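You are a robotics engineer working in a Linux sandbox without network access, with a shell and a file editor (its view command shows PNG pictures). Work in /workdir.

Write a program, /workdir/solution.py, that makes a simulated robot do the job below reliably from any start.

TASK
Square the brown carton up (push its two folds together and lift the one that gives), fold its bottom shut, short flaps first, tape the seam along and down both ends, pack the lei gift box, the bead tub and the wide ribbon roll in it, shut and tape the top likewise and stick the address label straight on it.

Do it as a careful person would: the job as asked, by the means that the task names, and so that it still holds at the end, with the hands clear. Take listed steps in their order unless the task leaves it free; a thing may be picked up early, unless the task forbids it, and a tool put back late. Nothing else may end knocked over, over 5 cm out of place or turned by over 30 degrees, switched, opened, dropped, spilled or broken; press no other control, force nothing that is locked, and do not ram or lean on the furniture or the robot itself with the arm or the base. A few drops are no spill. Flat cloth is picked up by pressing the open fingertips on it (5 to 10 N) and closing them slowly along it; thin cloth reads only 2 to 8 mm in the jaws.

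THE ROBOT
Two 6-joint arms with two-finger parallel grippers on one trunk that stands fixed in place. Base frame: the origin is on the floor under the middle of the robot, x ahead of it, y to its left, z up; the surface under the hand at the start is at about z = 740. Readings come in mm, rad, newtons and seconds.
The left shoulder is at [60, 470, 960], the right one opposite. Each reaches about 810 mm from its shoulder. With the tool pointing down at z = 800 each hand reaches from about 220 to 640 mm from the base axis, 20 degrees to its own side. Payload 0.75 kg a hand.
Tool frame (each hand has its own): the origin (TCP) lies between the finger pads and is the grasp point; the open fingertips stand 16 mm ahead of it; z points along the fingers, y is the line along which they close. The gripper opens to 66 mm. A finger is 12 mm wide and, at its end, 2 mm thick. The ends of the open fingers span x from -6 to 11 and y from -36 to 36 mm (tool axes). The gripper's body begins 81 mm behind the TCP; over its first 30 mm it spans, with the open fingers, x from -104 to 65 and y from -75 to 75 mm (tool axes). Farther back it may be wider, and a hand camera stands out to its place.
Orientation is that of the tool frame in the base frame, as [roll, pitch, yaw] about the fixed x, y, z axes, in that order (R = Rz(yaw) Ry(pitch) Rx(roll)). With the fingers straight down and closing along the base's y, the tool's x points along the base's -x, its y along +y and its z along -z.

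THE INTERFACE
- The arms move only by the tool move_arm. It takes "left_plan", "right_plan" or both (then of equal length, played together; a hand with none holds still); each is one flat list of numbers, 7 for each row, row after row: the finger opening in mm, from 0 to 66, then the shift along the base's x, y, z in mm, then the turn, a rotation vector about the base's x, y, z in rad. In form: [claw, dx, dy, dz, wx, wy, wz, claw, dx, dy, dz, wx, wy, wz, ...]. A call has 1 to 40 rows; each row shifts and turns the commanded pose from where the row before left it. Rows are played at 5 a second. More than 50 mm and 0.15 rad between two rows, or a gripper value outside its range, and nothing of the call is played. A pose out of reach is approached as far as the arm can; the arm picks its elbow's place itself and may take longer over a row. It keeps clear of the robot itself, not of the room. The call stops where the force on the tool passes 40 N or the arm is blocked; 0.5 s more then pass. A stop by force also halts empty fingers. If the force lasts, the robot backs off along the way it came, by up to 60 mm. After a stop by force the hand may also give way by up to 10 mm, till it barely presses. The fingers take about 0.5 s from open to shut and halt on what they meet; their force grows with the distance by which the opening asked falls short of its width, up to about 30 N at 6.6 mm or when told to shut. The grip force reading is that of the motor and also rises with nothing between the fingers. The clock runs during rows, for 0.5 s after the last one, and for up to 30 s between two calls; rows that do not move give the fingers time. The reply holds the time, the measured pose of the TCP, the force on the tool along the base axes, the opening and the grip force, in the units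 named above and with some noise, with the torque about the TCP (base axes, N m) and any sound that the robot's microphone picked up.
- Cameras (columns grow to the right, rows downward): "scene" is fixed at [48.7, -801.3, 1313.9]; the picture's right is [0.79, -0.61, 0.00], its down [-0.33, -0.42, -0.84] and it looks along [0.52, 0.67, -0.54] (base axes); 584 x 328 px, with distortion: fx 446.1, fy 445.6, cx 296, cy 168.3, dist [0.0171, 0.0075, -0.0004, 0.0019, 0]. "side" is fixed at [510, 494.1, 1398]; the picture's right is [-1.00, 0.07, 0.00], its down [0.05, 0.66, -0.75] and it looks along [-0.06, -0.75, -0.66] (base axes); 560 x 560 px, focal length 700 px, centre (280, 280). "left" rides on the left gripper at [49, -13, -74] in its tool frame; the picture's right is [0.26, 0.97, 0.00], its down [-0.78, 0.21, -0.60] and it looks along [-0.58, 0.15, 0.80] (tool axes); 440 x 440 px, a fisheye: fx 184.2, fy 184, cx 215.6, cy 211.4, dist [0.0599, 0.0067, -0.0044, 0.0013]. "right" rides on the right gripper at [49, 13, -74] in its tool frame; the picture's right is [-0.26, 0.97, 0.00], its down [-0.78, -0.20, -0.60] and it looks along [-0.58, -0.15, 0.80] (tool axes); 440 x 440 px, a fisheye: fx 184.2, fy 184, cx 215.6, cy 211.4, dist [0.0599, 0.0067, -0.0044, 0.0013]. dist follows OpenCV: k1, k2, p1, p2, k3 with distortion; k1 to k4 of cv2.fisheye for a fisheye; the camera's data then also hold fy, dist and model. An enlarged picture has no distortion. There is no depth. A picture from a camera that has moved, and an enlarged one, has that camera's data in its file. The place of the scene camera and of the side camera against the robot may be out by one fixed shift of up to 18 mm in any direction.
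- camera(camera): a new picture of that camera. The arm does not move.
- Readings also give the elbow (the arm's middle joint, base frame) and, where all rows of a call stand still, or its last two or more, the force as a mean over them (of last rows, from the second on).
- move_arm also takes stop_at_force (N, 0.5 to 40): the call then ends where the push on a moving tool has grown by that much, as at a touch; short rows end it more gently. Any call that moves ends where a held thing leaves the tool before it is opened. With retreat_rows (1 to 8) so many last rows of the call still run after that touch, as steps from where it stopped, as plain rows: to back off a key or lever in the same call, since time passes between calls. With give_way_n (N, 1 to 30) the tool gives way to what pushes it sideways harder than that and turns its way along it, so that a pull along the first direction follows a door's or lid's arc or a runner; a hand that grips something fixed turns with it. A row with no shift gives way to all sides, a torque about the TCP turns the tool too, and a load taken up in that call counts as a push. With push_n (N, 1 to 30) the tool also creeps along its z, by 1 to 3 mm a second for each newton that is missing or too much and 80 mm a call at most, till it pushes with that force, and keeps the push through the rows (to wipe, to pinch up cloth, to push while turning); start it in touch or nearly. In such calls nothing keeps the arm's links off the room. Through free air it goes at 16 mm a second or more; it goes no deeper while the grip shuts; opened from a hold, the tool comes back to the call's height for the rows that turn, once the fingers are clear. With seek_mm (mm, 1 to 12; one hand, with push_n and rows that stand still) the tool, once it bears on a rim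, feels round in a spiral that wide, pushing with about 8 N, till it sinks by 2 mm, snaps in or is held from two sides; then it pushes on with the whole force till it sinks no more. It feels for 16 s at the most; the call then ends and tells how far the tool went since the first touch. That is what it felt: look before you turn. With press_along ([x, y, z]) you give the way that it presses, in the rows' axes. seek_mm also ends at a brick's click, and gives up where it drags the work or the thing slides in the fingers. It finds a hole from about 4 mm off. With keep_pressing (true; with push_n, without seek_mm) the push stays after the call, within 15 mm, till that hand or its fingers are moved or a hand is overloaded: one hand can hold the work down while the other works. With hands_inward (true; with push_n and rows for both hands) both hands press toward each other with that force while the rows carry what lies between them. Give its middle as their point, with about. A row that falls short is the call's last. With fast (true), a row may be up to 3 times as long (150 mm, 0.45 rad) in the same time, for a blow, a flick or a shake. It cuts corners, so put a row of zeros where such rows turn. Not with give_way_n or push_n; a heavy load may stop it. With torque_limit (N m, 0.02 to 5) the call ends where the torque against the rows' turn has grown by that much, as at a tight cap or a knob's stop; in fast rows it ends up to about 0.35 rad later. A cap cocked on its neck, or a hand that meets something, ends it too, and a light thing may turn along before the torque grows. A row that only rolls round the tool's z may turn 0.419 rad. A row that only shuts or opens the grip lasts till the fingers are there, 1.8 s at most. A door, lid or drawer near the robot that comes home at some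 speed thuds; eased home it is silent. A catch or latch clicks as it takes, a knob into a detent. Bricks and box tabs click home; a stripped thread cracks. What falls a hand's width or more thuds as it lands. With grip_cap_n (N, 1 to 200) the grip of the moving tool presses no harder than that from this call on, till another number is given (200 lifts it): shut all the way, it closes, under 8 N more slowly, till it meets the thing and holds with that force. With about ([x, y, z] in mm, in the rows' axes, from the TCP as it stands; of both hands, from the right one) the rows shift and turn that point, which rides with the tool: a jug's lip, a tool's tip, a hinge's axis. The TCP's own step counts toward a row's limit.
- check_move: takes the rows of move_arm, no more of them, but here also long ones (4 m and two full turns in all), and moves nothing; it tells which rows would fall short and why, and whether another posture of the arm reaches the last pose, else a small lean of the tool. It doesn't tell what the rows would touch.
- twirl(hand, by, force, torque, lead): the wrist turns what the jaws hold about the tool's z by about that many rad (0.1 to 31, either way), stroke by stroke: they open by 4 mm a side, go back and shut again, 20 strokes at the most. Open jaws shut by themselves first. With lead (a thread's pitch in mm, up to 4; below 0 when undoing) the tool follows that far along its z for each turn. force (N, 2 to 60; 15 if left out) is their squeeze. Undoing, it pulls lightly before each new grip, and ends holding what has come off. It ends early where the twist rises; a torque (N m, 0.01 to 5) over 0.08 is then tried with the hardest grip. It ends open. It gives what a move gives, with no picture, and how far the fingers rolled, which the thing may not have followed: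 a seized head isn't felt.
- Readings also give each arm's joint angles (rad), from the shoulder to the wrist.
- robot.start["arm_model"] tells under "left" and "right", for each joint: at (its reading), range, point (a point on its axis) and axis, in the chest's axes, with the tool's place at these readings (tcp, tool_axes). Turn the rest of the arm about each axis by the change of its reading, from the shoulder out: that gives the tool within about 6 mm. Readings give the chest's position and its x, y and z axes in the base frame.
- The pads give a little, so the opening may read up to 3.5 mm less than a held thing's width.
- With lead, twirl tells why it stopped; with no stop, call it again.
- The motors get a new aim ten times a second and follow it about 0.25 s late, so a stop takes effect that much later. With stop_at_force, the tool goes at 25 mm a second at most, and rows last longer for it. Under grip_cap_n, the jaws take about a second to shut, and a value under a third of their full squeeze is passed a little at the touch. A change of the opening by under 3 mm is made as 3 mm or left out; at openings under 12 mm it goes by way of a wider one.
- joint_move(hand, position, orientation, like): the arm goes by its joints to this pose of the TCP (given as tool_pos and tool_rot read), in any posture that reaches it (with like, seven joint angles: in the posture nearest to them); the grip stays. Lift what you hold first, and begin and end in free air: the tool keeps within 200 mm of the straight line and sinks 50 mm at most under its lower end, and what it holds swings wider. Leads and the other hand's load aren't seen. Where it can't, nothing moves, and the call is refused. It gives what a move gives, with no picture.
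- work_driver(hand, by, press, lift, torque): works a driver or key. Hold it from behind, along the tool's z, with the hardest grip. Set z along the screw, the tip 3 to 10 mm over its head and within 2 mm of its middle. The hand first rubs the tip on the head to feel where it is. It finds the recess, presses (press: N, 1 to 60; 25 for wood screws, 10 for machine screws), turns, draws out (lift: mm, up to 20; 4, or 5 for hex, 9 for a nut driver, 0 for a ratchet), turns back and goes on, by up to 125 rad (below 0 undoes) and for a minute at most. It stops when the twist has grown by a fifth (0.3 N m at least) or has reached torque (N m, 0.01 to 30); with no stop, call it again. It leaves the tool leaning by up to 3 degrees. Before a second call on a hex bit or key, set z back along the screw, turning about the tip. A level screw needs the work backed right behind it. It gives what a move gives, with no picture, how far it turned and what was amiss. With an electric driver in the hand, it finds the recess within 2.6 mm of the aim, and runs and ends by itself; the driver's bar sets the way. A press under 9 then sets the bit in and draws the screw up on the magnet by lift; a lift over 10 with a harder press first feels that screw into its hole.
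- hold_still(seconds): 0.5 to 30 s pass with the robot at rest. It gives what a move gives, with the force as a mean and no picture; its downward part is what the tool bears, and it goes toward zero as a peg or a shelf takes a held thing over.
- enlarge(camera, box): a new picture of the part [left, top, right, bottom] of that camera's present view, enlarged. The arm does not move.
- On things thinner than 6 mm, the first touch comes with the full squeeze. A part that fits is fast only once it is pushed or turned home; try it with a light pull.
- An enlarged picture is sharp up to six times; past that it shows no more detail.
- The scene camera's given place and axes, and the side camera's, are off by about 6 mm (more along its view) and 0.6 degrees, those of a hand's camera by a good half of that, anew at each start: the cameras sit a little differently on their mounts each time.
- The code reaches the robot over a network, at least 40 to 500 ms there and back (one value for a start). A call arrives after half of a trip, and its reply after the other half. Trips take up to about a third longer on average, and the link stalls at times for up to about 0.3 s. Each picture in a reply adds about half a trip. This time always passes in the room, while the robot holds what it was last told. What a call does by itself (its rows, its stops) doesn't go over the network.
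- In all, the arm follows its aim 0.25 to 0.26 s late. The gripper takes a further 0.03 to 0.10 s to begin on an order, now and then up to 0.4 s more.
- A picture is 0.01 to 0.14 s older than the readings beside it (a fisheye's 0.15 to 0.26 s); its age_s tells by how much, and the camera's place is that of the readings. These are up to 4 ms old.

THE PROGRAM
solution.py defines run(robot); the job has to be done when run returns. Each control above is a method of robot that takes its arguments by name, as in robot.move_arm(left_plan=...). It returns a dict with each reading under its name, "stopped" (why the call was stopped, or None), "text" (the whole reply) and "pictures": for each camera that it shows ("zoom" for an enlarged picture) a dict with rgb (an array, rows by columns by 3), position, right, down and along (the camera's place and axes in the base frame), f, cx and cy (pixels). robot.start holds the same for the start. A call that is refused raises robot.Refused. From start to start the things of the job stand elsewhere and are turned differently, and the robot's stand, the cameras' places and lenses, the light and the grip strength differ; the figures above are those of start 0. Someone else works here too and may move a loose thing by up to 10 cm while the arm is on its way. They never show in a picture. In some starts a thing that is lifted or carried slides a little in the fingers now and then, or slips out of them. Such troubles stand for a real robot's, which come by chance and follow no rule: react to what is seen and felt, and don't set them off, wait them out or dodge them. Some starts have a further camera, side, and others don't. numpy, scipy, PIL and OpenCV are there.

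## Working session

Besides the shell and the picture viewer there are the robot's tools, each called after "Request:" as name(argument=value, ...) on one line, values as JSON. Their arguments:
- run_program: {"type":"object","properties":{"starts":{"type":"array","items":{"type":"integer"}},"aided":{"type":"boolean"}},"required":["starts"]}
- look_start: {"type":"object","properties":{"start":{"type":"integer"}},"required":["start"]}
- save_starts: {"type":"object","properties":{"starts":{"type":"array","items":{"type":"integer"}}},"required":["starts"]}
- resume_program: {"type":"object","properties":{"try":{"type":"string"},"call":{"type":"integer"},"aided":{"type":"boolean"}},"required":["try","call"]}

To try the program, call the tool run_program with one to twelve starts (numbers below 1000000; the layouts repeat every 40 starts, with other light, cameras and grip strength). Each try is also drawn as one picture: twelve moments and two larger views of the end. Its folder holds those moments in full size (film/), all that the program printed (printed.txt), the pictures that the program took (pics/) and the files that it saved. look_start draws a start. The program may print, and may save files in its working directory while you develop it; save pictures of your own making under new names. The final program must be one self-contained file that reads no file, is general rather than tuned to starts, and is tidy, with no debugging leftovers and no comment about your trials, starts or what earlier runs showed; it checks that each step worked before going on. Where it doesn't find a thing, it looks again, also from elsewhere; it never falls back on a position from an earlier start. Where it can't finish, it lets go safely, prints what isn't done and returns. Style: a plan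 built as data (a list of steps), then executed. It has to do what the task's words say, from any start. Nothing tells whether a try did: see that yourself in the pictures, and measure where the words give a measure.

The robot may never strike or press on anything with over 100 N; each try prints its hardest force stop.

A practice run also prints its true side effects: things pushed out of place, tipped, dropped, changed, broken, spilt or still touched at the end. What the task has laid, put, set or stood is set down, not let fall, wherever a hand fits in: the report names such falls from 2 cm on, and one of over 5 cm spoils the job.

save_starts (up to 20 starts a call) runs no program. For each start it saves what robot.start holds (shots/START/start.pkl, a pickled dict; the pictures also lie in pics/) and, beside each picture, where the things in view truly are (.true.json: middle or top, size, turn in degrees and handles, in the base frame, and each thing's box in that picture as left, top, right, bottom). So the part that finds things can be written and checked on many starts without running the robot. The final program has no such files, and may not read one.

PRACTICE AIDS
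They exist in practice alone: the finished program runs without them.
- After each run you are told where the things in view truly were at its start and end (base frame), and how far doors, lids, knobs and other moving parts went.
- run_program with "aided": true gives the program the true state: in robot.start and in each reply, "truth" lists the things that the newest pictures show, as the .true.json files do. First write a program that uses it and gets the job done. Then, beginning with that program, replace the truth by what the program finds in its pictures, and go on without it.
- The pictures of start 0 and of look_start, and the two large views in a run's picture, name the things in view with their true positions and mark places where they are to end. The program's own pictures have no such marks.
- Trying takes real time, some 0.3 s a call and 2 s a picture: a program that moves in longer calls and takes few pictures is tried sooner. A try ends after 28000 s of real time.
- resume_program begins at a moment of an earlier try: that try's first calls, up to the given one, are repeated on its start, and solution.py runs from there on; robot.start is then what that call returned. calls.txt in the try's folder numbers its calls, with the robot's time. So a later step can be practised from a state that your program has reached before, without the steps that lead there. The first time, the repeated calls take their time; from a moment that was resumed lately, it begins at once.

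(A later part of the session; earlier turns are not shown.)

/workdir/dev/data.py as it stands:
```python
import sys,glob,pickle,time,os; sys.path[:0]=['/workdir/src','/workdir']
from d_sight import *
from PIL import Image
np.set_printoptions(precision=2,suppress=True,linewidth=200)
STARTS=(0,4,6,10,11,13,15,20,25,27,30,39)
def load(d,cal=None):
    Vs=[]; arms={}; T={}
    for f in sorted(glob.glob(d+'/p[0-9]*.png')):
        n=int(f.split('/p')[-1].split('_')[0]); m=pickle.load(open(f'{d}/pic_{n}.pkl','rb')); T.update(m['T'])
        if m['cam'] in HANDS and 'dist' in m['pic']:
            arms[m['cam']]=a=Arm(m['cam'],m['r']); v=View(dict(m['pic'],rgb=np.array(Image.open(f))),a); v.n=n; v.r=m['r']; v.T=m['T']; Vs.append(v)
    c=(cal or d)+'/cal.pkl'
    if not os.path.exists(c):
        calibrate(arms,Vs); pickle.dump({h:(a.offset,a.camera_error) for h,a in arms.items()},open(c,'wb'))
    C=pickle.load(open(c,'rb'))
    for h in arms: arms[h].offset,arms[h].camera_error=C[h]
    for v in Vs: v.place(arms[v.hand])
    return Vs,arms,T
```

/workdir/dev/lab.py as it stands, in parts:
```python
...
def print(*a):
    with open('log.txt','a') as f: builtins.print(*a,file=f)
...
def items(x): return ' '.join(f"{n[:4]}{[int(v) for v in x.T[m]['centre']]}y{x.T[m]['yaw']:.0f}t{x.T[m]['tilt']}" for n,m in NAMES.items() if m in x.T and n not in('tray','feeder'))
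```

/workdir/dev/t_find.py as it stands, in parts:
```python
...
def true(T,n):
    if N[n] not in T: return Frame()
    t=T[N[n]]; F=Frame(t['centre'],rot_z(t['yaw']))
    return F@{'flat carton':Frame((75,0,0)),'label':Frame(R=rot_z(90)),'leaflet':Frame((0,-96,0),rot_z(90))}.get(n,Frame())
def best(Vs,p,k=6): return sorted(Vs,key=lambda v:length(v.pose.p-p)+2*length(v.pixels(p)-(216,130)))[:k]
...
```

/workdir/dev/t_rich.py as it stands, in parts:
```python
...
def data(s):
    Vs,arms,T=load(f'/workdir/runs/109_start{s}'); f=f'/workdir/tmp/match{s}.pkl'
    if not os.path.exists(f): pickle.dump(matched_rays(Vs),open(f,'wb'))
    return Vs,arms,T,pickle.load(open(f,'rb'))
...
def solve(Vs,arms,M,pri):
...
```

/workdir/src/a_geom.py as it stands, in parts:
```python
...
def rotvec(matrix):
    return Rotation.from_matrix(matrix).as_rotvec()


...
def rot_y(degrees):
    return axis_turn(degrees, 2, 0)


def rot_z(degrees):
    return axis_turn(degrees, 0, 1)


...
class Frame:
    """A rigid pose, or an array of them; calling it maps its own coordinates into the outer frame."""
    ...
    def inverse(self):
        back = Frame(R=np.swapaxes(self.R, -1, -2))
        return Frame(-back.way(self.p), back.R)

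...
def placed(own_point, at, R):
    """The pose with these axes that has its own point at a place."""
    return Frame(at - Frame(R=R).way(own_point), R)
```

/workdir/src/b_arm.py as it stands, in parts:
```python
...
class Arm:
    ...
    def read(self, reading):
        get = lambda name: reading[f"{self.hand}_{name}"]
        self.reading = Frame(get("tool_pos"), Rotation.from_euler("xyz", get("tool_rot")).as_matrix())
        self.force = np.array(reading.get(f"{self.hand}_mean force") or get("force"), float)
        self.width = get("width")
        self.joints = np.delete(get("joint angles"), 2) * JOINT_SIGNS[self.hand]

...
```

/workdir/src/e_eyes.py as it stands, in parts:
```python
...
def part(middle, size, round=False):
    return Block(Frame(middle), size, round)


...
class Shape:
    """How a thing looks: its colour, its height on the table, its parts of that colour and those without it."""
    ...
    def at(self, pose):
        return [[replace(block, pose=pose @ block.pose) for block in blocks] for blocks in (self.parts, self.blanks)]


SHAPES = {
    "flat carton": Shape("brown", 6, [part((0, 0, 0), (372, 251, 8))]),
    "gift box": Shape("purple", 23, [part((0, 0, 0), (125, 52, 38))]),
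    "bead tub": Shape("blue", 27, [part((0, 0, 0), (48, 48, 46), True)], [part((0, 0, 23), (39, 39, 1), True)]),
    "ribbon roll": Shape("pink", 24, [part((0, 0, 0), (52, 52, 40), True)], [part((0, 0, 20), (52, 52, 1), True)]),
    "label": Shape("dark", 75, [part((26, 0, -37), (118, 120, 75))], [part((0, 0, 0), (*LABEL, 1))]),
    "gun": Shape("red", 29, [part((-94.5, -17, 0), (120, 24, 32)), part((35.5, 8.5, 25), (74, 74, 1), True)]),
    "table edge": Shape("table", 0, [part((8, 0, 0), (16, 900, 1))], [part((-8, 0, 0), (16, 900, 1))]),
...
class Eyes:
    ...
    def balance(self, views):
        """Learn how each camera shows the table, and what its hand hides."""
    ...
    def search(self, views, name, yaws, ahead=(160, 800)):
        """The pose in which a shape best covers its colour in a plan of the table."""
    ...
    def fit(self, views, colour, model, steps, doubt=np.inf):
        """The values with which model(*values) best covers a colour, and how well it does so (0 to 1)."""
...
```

```bash
cd /workdir/dev && cat > t_rich2.py <<'E'
from t_rich import *
import multiprocessing as mp
MOD={'B':B,'base':dict(B,base=15),'w8+base':dict(B,off=(8,8,8,50,50,50),base=15),'tilt+flex':dict(B,tilt=20,flex=15),'all':dict(B,**X),'all/3':dict(B,off=(12,8,8,50,50,50),**{k:x/3 for k,x in X.items()})}
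def one(s):
    o=[]
    for m,pri in MOD.items():
        Vs,arms,T,M=data(s); E=Eyes(arms,None); E.balance(Vs); c,x,(p,R),_=solve(Vs,arms,M,pri); e=[]
        for v,a,b in zip(Vs,p,R): v.pose=Frame(a,b)
        for n,h in(('gift box','left'),('flat carton','left'),('flat carton','right'),('gun','right')):
            G=true(T,n); G.p[2]=740+SHAPES[n].height
            e.append(E.fit(best([v for v in Vs if v.hand==h],G.p,7),SHAPES[n].colour,lambda x,y,z,a:SHAPES[n].at(Frame(G.p+(x,y,z),G.R@rot_z(a))),(.5,.5,.5,.25))[0])
        o.append((m,np.array(e),x))
    return o
cv2.setNumThreads(1)
R=mp.Pool(2).map(one,STARTS)
for i,m in enumerate(MOD):
    e=np.array([r[i][1] for r in R]); print(m,'mean',*e.mean(0),'sd',*e.std(0),'L-R',(e[:,1]-e[:,2]).std(0))
for s,r in zip(STARTS,R): print(s,*r[0][1],'|',*r[1][2][:,[0,3,12,13,14]].round())
E
time OMP_NUM_THREADS=1 OPENBLAS_NUM_THREADS=1 python3 -W ignore t_rich2.py
```

```text
B mean [-0.8  1.   1.2  0.1] [ 1.3 -3.3 -1.7  0.6] [ 1.3  0.6 -1.7  0.1] [ 4.8  0.3 -1.5  1.1] sd [3.  1.9 1.3 0.5] [4.6 1.8 2.6 0.6] [4.1 3.  2.5 0.6] [5.8 2.9 2.3 0.5] L-R [1.4 2.6 1.9 0.5]
base mean [-0.5  0.5  1.5 -0. ] [ 0.6 -4.  -1.5  0.5] [ 0.6 -0.6 -1.5  0.1] [ 3.7 -1.2 -1.5  1. ] sd [3.1 1.8 1.9 0.4] [3.6 1.4 2.7 0.4] [3.4 1.7 2.6 0.6] [4.7 1.9 2.8 0.5] L-R [0.7 1.5 1.6 0.5]
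w8+base mean [ 0.6 -1.5  1.5 -0.4] [-0.7 -6.2 -1.2  0.1] [-0.6 -2.8 -1.5 -0.2] [ 0.1 -3.7 -1.3  0.6] sd [3.8 3.1 1.9 0.4] [3.  3.3 2.6 0.4] [3.1 3.6 2.6 0.5] [4.  3.5 2.4 0.5] L-R [1.  1.3 1.6 0.3]
tilt+flex mean [-1.1  1.1  1.7  0.2] [ 0.9 -3.5 -0.7  0.6] [ 1.3  0.7 -1.1  0.3] [ 4.6  0.5 -0.9  1. ] sd [2.8 1.8 1.4 0.4] [4.1 1.8 1.8 0.5] [3.8 2.9 2.5 0.5] [5.7 2.9 2.2 0.4] L-R [1.1 2.8 1.5 0.4]
all mean [ 0.7  1.   1.6 -0.1] [ 2.  -3.8 -0.8  0.5] [ 2.  -0.9 -1.3  0.2] [ 5.1 -2.  -1.   1.1] sd [3.8 1.7 1.5 0.4] [4.3 1.6 2.3 0.5] [4.3 3.1 2.7 0.6] [5.4 3.4 2.1 0.5] L-R [0.8 2.4 1.  0.5]
all/3 mean [ 0.  -0.1  1.9 -0.1] [ 0.6 -4.4 -0.7  0.4] [ 1.  -0.5 -1.7 -0. ] [ 3.4 -1.2 -1.2  0.9] sd [3.3 1.6 1.4 0.4] [3.4 1.7 2.2 0.5] [3.1 2.9 2.5 0.4] [3.8 2.8 1.9 0.4] L-R [1.  1.9 0.9 0.4]
0 [-1.9  2.1 -0.7  0.4] [-1.1 -2.5 -3.5  0.6] [-0.1 -1.2 -4.4  0.5] [ 6.2 -3.  -7.1  0.8] | [-7. 23.  2. -1. -1.] [ 31. -92.  -1.   2.  -1.]
4 [-0.1 -1.9  3.2 -0.5] [-3.  -5.5  0.2 -0.3] [-1.7 -4.7 -0.4 -0.2] [-2.5 -5.9 -0.5  0.7] | [-20.  37.   0.  -2.   0.] [  25. -101.   -0.    2.   -0.]
6 [-6.1 -0.4  1.1 -0.2] [-4.7 -5.6 -1.3 -0.1] [-5.  -1.2 -1.3 -0.4] [-2.5 -0.6 -0.   0.1] | [  4. -22.   0.   0.   3.] [-0. -5. -1. -1. -2.]
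10 [-1.  -1.4  1.1 -0.5] [ 0.8 -4.3 -1.6  0. ] [-0.7 -1.3 -1.3  0.5] [-1.7 -1.2 -0.7  0.7] | [  6. -29.   0.   1.  -2.] [  0. -11.  -0.  -1.   2.]
11 [-0.9  1.1  1.  -0.2] [-2.9 -3.8 -0.9  0.5] [-2.7 -1.6 -3.  -0.3] [-0.5 -0.8 -3.   1.4] | [-15.  54.  -2.   0.  -3.] [-8. 29.  2. -0.  2.]
13 [0.9 3.4 1.8 0.7] [ 9.4 -4.  -5.1  1. ] [ 6.4  2.5 -2.3  1. ] [11.   3.6 -2.4  1.5] | [ 16. -36.   2.   1.  -0.] [ 10. -17.  -2.  -1.  -0.]
15 [-1.7  1.9  2.4  0. ] [ 3.7 -2.9 -2.1  1.5] [1.9 7.7 2.6 0.5] [4.7 5.9 0.9 1.2] | [ 19. -39.   1.   4.   0.] [-9. 55. -1. -4.  0.]
20 [ 3.1 -1.1 -0.7  0.8] [ 6.2 -4.6 -6.3  0.4] [ 6.1  0.1 -5.9 -0.4] [ 8.9  0.1 -3.3  1.5] | [ 31. -93.   2.   2.  -0.] [-9. 19. -2. -2.  1.]
25 [-3.4  4.9  0.7  0.1] [-0.5  0.8 -1.2  1.5] [ 1.8  3.2 -2.4  0.9] [ 9.7  2.8 -2.7  1.8] | [ 3. 13.  4. -1. -1.] [  38. -105.   -3.    1.    1.]
27 [ 2.   0.9 -0.2  1. ] [ 5.3 -2.3 -3.1  0.9] [ 5.3  1.1 -3.9  0.4] [ 9.8  1.6 -1.6  1.6] | [ 11. -30.   3.   1.   2.] [ 14. -42.  -3.  -1.  -1.]
30 [4.6 0.9 3.  0.2] [ 7.  -1.   4.6  1.2] [ 7.7  0.9  3.  -0.4] [14.4  0.   2.2  1.2] | [ 10. -24.   3.   0.   2.] [ 14. -40.  -3.  -0.  -1.]
39 [-4.4  1.4  2.3 -0.1] [-4.3 -3.9 -0.2 -0.3] [-3.3  1.7 -0.9 -0.6] [-0.4  0.8 -0.   0.4] | [-2. 10. -0.  1.  0.] [-2. 14. -1. -1.  1.]
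real	1m6.075s
user	2m8.729s
sys	0m0.646s
```

```bash
cd /workdir; ls runs/107_start16/pics | grep 541; cat runs/107_start16/pics/541_right.json | tr -d ' \n' | cut -c1-700; echo
cat > dev/t_gun.py <<'E'
from t_find import *
import multiprocessing as mp
def one(s):
    Vs,arms,T=load(f'/workdir/runs/109_start{s}'); E=Eyes(arms,None); E.balance(Vs); G=true(T,'gun')
    def model(x,y,z,a,r,hz,f,b,w,h):
        return Shape('',0,[part(((f+b)/2-94.5,-17,0),(120+f-b,24+w,32+h)),part((35.5,8.5,25+hz),(74+r,74+r,1),True)]).at(G@Frame((x,y,z),rot_z(a)))
    return E.fit(best(Vs,G.p,6),'red',model,(.5,.5,.5,.25,.5,.5,.5,.5,.5,.5))
cv2.setNumThreads(1)
R=mp.Pool(2).map(one,(0,4,6,10,11,39))
for r in R: print(*r)
E
cd dev; OMP_NUM_THREADS=1 OPENBLAS_NUM_THREADS=1 python3 -W ignore t_gun.py
```

```text
541_right.json
541_right.png
{"position":[526.4,-495.5,900.6],"right":[-0.0656,0.3631,0.9294],"down":[0.7577,-0.5879,0.2831],"along":[0.6493,0.7229,-0.2366],"f":184.2,"cx":215.6,"cy":211.4,"fy":184.0,"dist":[0.0599,0.0067,-0.0044,0.0013],"model":"fisheye","age_s":0.211}

[ 3.9 -1.8 -5.6  1.5 -0.5  0.6 10.1  1.2 -6.8 -3.4] 0.9435743109226455
[-1.9 -6.   0.5  0.6 -0.7  0.2  9.4  1.  -4.9 -3.5] 0.9545169946332737
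[-4.4 -0.8  2.3  0.5 -1.4  1.  12.1  4.1 -6.4 -3.3] 0.950875608409855
[-2.1 -0.6 -0.4 -0.  -0.5  0.4  9.9  2.8 -7.9  0.2] 0.9521373274991586
[-2.6 -0.3 -2.5  1.2 -0.7  2.2 10.2  1.6 -4.4 -3. ] 0.9485857784826857
[-2.1  2.3  1.4  1.  -1.2  2.1  8.4  2.5 -7.7  1.7] 0.9370229007633588
```

```bash
cd /workdir && python3 - <<'E'
s=open('src/e_eyes.py').read()
s=s.replace("[part((-94.5, -17, 0), (120, 24, 32)), part((35.5, 8.5, 25), (74, 74, 1), True)]","[part((-88.5, -17, 0), (128, 19, 30)), part((35.5, 8.5, 26), (73, 73, 1), True)]")
s+='''
    def gun_in_hand(self, old, view=None):
        """How the gun sits in the fingers now."""
        view = view or self.snap("right")[0]
        tool = view.pose @ (view.mount @ self.arms["right"].camera_error).inverse()
        posed = lambda *v: old @ placed(GUN_GRIP, GUN_GRIP + v[:3], rot(np.radians(v[3:])))
        values, quality = self.fit([view], "red", lambda *v: SHAPES["gun"].at(tool @ posed(*v)), np.full(6, 0.4), 3)
        self.quality = quality
        return posed(*values)
'''
open('src/e_eyes.py','w').write(s)
E
grep "tw" runs/107_start16/log.txt | sed 's/.*\(tw[^]]*]\).*/\1/' | tr '\n' ' '; grep -c tw runs/107_start16/log.txt;  grep tw runs/107_start16/log.txt | head -2
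cat > dev/t_gun2.py <<'E'
from t_find import *
Vs,arms,T=load('/workdir/runs/044_start16'); E=Eyes(arms,None); E.balance(Vs); v=[v for v in Vs if v.hand=='right'][3]; print(arms['right'].camera_error.p)
H=placed(GUN_GRIP, vec(10, 0, 4), rot_y(-49) @ np.diag([1, -1, -1]))
for f in sorted(glob.glob('/workdir/runs/107_start16/pics/*right.png'))[1:]:
    v.rgb=np.array(Image.open(f)); t=time.time(); H=E.gun_in_hand(H,v); print(f[-13:-10],H(ROLLER),H(GUN_GRIP),np.degrees(rotvec((rot_y(-49) @ np.diag([1, -1, -1])).T@H.R)),'%.2f %.1fs'%(E.quality,time.time()-t))
E
cd dev; python3 -W ignore t_gun2.py
```

```text
0
[ 3.4  2.8 -2. ]
528 [131.   32.7 138.3] [7.5 0.  0.9] [-2.3  0.4  0.2] 0.95 0.1s
536 [129.4  31.5 140. ] [ 7.7 -0.   0.8] [-0.9  0.9  0.6] 0.94 0.1s
538 [129.4  31.5 140. ] [ 7.7 -0.   0.8] [-0.9  0.9  0.6] 0.94 0.1s
541 [127.2  23.2 140.3] [ 7.1  0.2 -1.9] [0.4 1.7 3.2] 0.94 0.1s
543 [132.9  18.8 139.2] [7.1 0.1 1.3] [-2.  -0.2  4.5] 0.94 0.1s
545 [132.9  18.8 139.2] [7.1 0.1 1.3] [-2.  -0.2  4.5] 0.94 0.1s
547 [132.9  18.8 139.2] [7.1 0.1 1.3] [-2.  -0.2  4.5] 0.94 0.1s
549 [132.7  23.9 140.6] [ 7.1 -0.7  3.5] [-2.1 -0.2  2.7] 0.92 0.1s
551 [132.7  24.7 140.1] [ 7.1 -0.6  3.1] [-2.2 -0.2  2.5] 0.93 0.1s
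553 [129.5  33.2 140.2] [ 7.3 -1.1  2.2] [-0.4  0.5 -0.3] 0.92 0.1s
555 [129.5  33.2 139.8] [ 7.1 -1.1  1.9] [-0.8  0.5 -0.3] 0.89 0.1s
557 [129.1  33.6 139.8] [ 7.1 -1.3  1.7] [-0.5  0.6 -0.4] 0.90 0.1s
564 [129.1  33.6 139.8] [ 7.1 -1.3  1.7] [-0.5  0.6 -0.4] 0.91 0.1s
566 [130.2  32.6 139.2] [ 7.2 -0.8  1.7] [-0.1  0.1  0. ] 0.94 0.1s
568 [130.6  30.9 138.8] [ 7.  -1.1  1.4] [ 0.4 -0.1  0.5] 0.93 0.1s
570 [131.9  30.5 138. ] [ 7.4 -0.7  1.3] [-0.1 -0.4  0.7] 0.96 0.1s
572 [131.9  30.5 138. ] [ 7.4 -0.7  1.3] [-0.1 -0.4  0.7] 0.95 0.1s
574 [132.4  30.5 137.6] [ 7.4 -0.7  1.3] [-0.1 -0.6  0.7] 0.97 0.1s
576 [131.9  30.5 138. ] [ 7.4 -0.7  1.3] [-0.1 -0.4  0.7] 0.97 0.1s
584 [126.9  45.1 136.4] [ 6.5 -2.1  0.5] [-0.6  0.5 -4.3] 0.94 0.1s
586 [129.4  47.3 136.5] [ 6.8 -1.9  3.5] [ 0.2 -0.8 -4.9] 0.97 0.1s
588 [130.   47.1 135.1] [ 6.6 -2.2  2.8] [ 0.6 -1.2 -4.9] 0.97 0.1s
590 [130.3  47.2 134.6] [ 6.4 -2.2  2.8] [ 0.7 -1.5 -5. ] 0.95 0.1s
```

```bash
cd /workdir && cat > dev/t_edge.py <<'E'
from t_find import *
import multiprocessing as mp
class E2(Eyes):
    def likeness(self, view, colour):
        red, green, blue = rgb = np.moveaxis(np.float32(view.rgb / self.white[view.hand]), -1, 0)
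        tint, light = ((red - green) + 1j * (blue - green)) / (rgb.sum(0) + 0.05), rgb.max(0)
        rosy=np.clip(tint.real+tint.imag,-.05,.05)
        like=(self.a*(light-1)+self.b*rosy*(1 if colour=='paper' else -1))
        return np.float32(np.clip(like,-1,1)*(light>0.5)*(abs(tint)<0.08))
def one(s):
    Vs,arms,T=load(f'/workdir/runs/109_start{s}'); E=E2(arms,None); E.balance(Vs); o=f'{s:2d}'
    for E.a,E.b in((0,20),(1,15),(2,0)):
        for n in('leaflet','table edge'):
            P=E.search(Vs,n,{'table edge':np.arange(-8,8.1,.5),'leaflet':range(-30,31,2)}[n],{'leaflet':(520,800),'table edge':(140,400)}[n]); d=true(T,n).inverse()@P
            o+=f" {n[:3]}({d.p[0]:.0f},{d.p[1]:.0f},{d.yaw:.1f}){E.match*100:.0f}"
        o+=' |'
    return o
cv2.setNumThreads(1)
print(*mp.Pool(2).map(one,STARTS),sep='\n')
E
cd dev; time OMP_NUM_THREADS=1 OPENBLAS_NUM_THREADS=1 python3 -W ignore t_edge.py
```

```text
 0 lea(-1,0,0.0)10 tab(240,-120,0.5)18 | lea(3,-4,0.0)11 tab(244,-380,0.5)24 | lea(147,588,0.0)13 tab(244,-408,0.5)24 |
 4 lea(-2,-10,-1.0)11 tab(192,-28,-0.5)18 | lea(2,-10,-1.0)10 tab(188,-292,-0.5)20 | lea(282,420,-11.0)8 tab(188,-440,-0.5)15 |
 6 lea(-2,-31,1.0)10 tab(236,-76,-0.5)21 | lea(4,-51,1.0)8 tab(240,-92,0.5)27 | lea(157,409,-5.0)12 tab(240,-220,0.0)26 |
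10 lea(-3,-15,-0.0)6 tab(192,-120,-0.5)15 | lea(1,-16,-0.0)7 tab(192,-452,-0.5)13 | lea(294,562,-10.0)8 tab(200,-452,-2.0)11 |
11 lea(-3,-7,1.0)10 tab(240,-128,-0.5)18 | lea(1,-7,1.0)11 tab(240,-376,-0.5)24 | lea(121,679,-1.0)11 tab(240,-408,-0.5)24 |
13 lea(732,-300,-4.0)10 tab(296,-120,0.5)16 | lea(736,-296,-4.0)12 tab(296,-124,0.5)24 | lea(736,-300,-4.0)10 tab(300,-356,0.5)26 |
15 lea(796,-572,0.0)6 tab(292,-20,0.5)10 | lea(556,204,6.0)9 tab(296,-352,0.5)19 | lea(628,-208,-20.0)14 tab(296,-356,0.5)25 |
20 lea(8,0,-1.0)13 tab(200,32,0.5)11 | lea(8,0,-1.0)13 tab(204,-420,-0.5)14 | lea(-91,-33,13.0)17 tab(204,-432,-0.5)16 |
25 lea(688,-100,-4.0)11 tab(240,-20,0.5)18 | lea(692,-96,-4.0)12 tab(244,-216,1.0)20 | lea(696,-96,-4.0)11 tab(248,-376,1.0)18 |
27 lea(6,4,0.0)8 tab(196,28,0.5)17 | lea(14,6,0.0)7 tab(196,32,0.5)18 | lea(40,429,14.0)13 tab(204,-348,0.5)13 |
30 lea(16,142,2.0)11 tab(296,-44,0.5)12 | lea(19,-14,-0.0)9 tab(300,-108,0.5)23 | lea(-119,-87,-26.0)19 tab(300,-108,0.5)30 |
39 lea(1,0,0.0)9 tab(188,-124,-0.5)14 | lea(197,588,0.0)9 tab(188,-392,-0.5)19 | lea(197,596,0.0)15 tab(192,-404,-0.5)19 |
real	0m31.551s
user	1m0.866s
sys	0m0.606s
```

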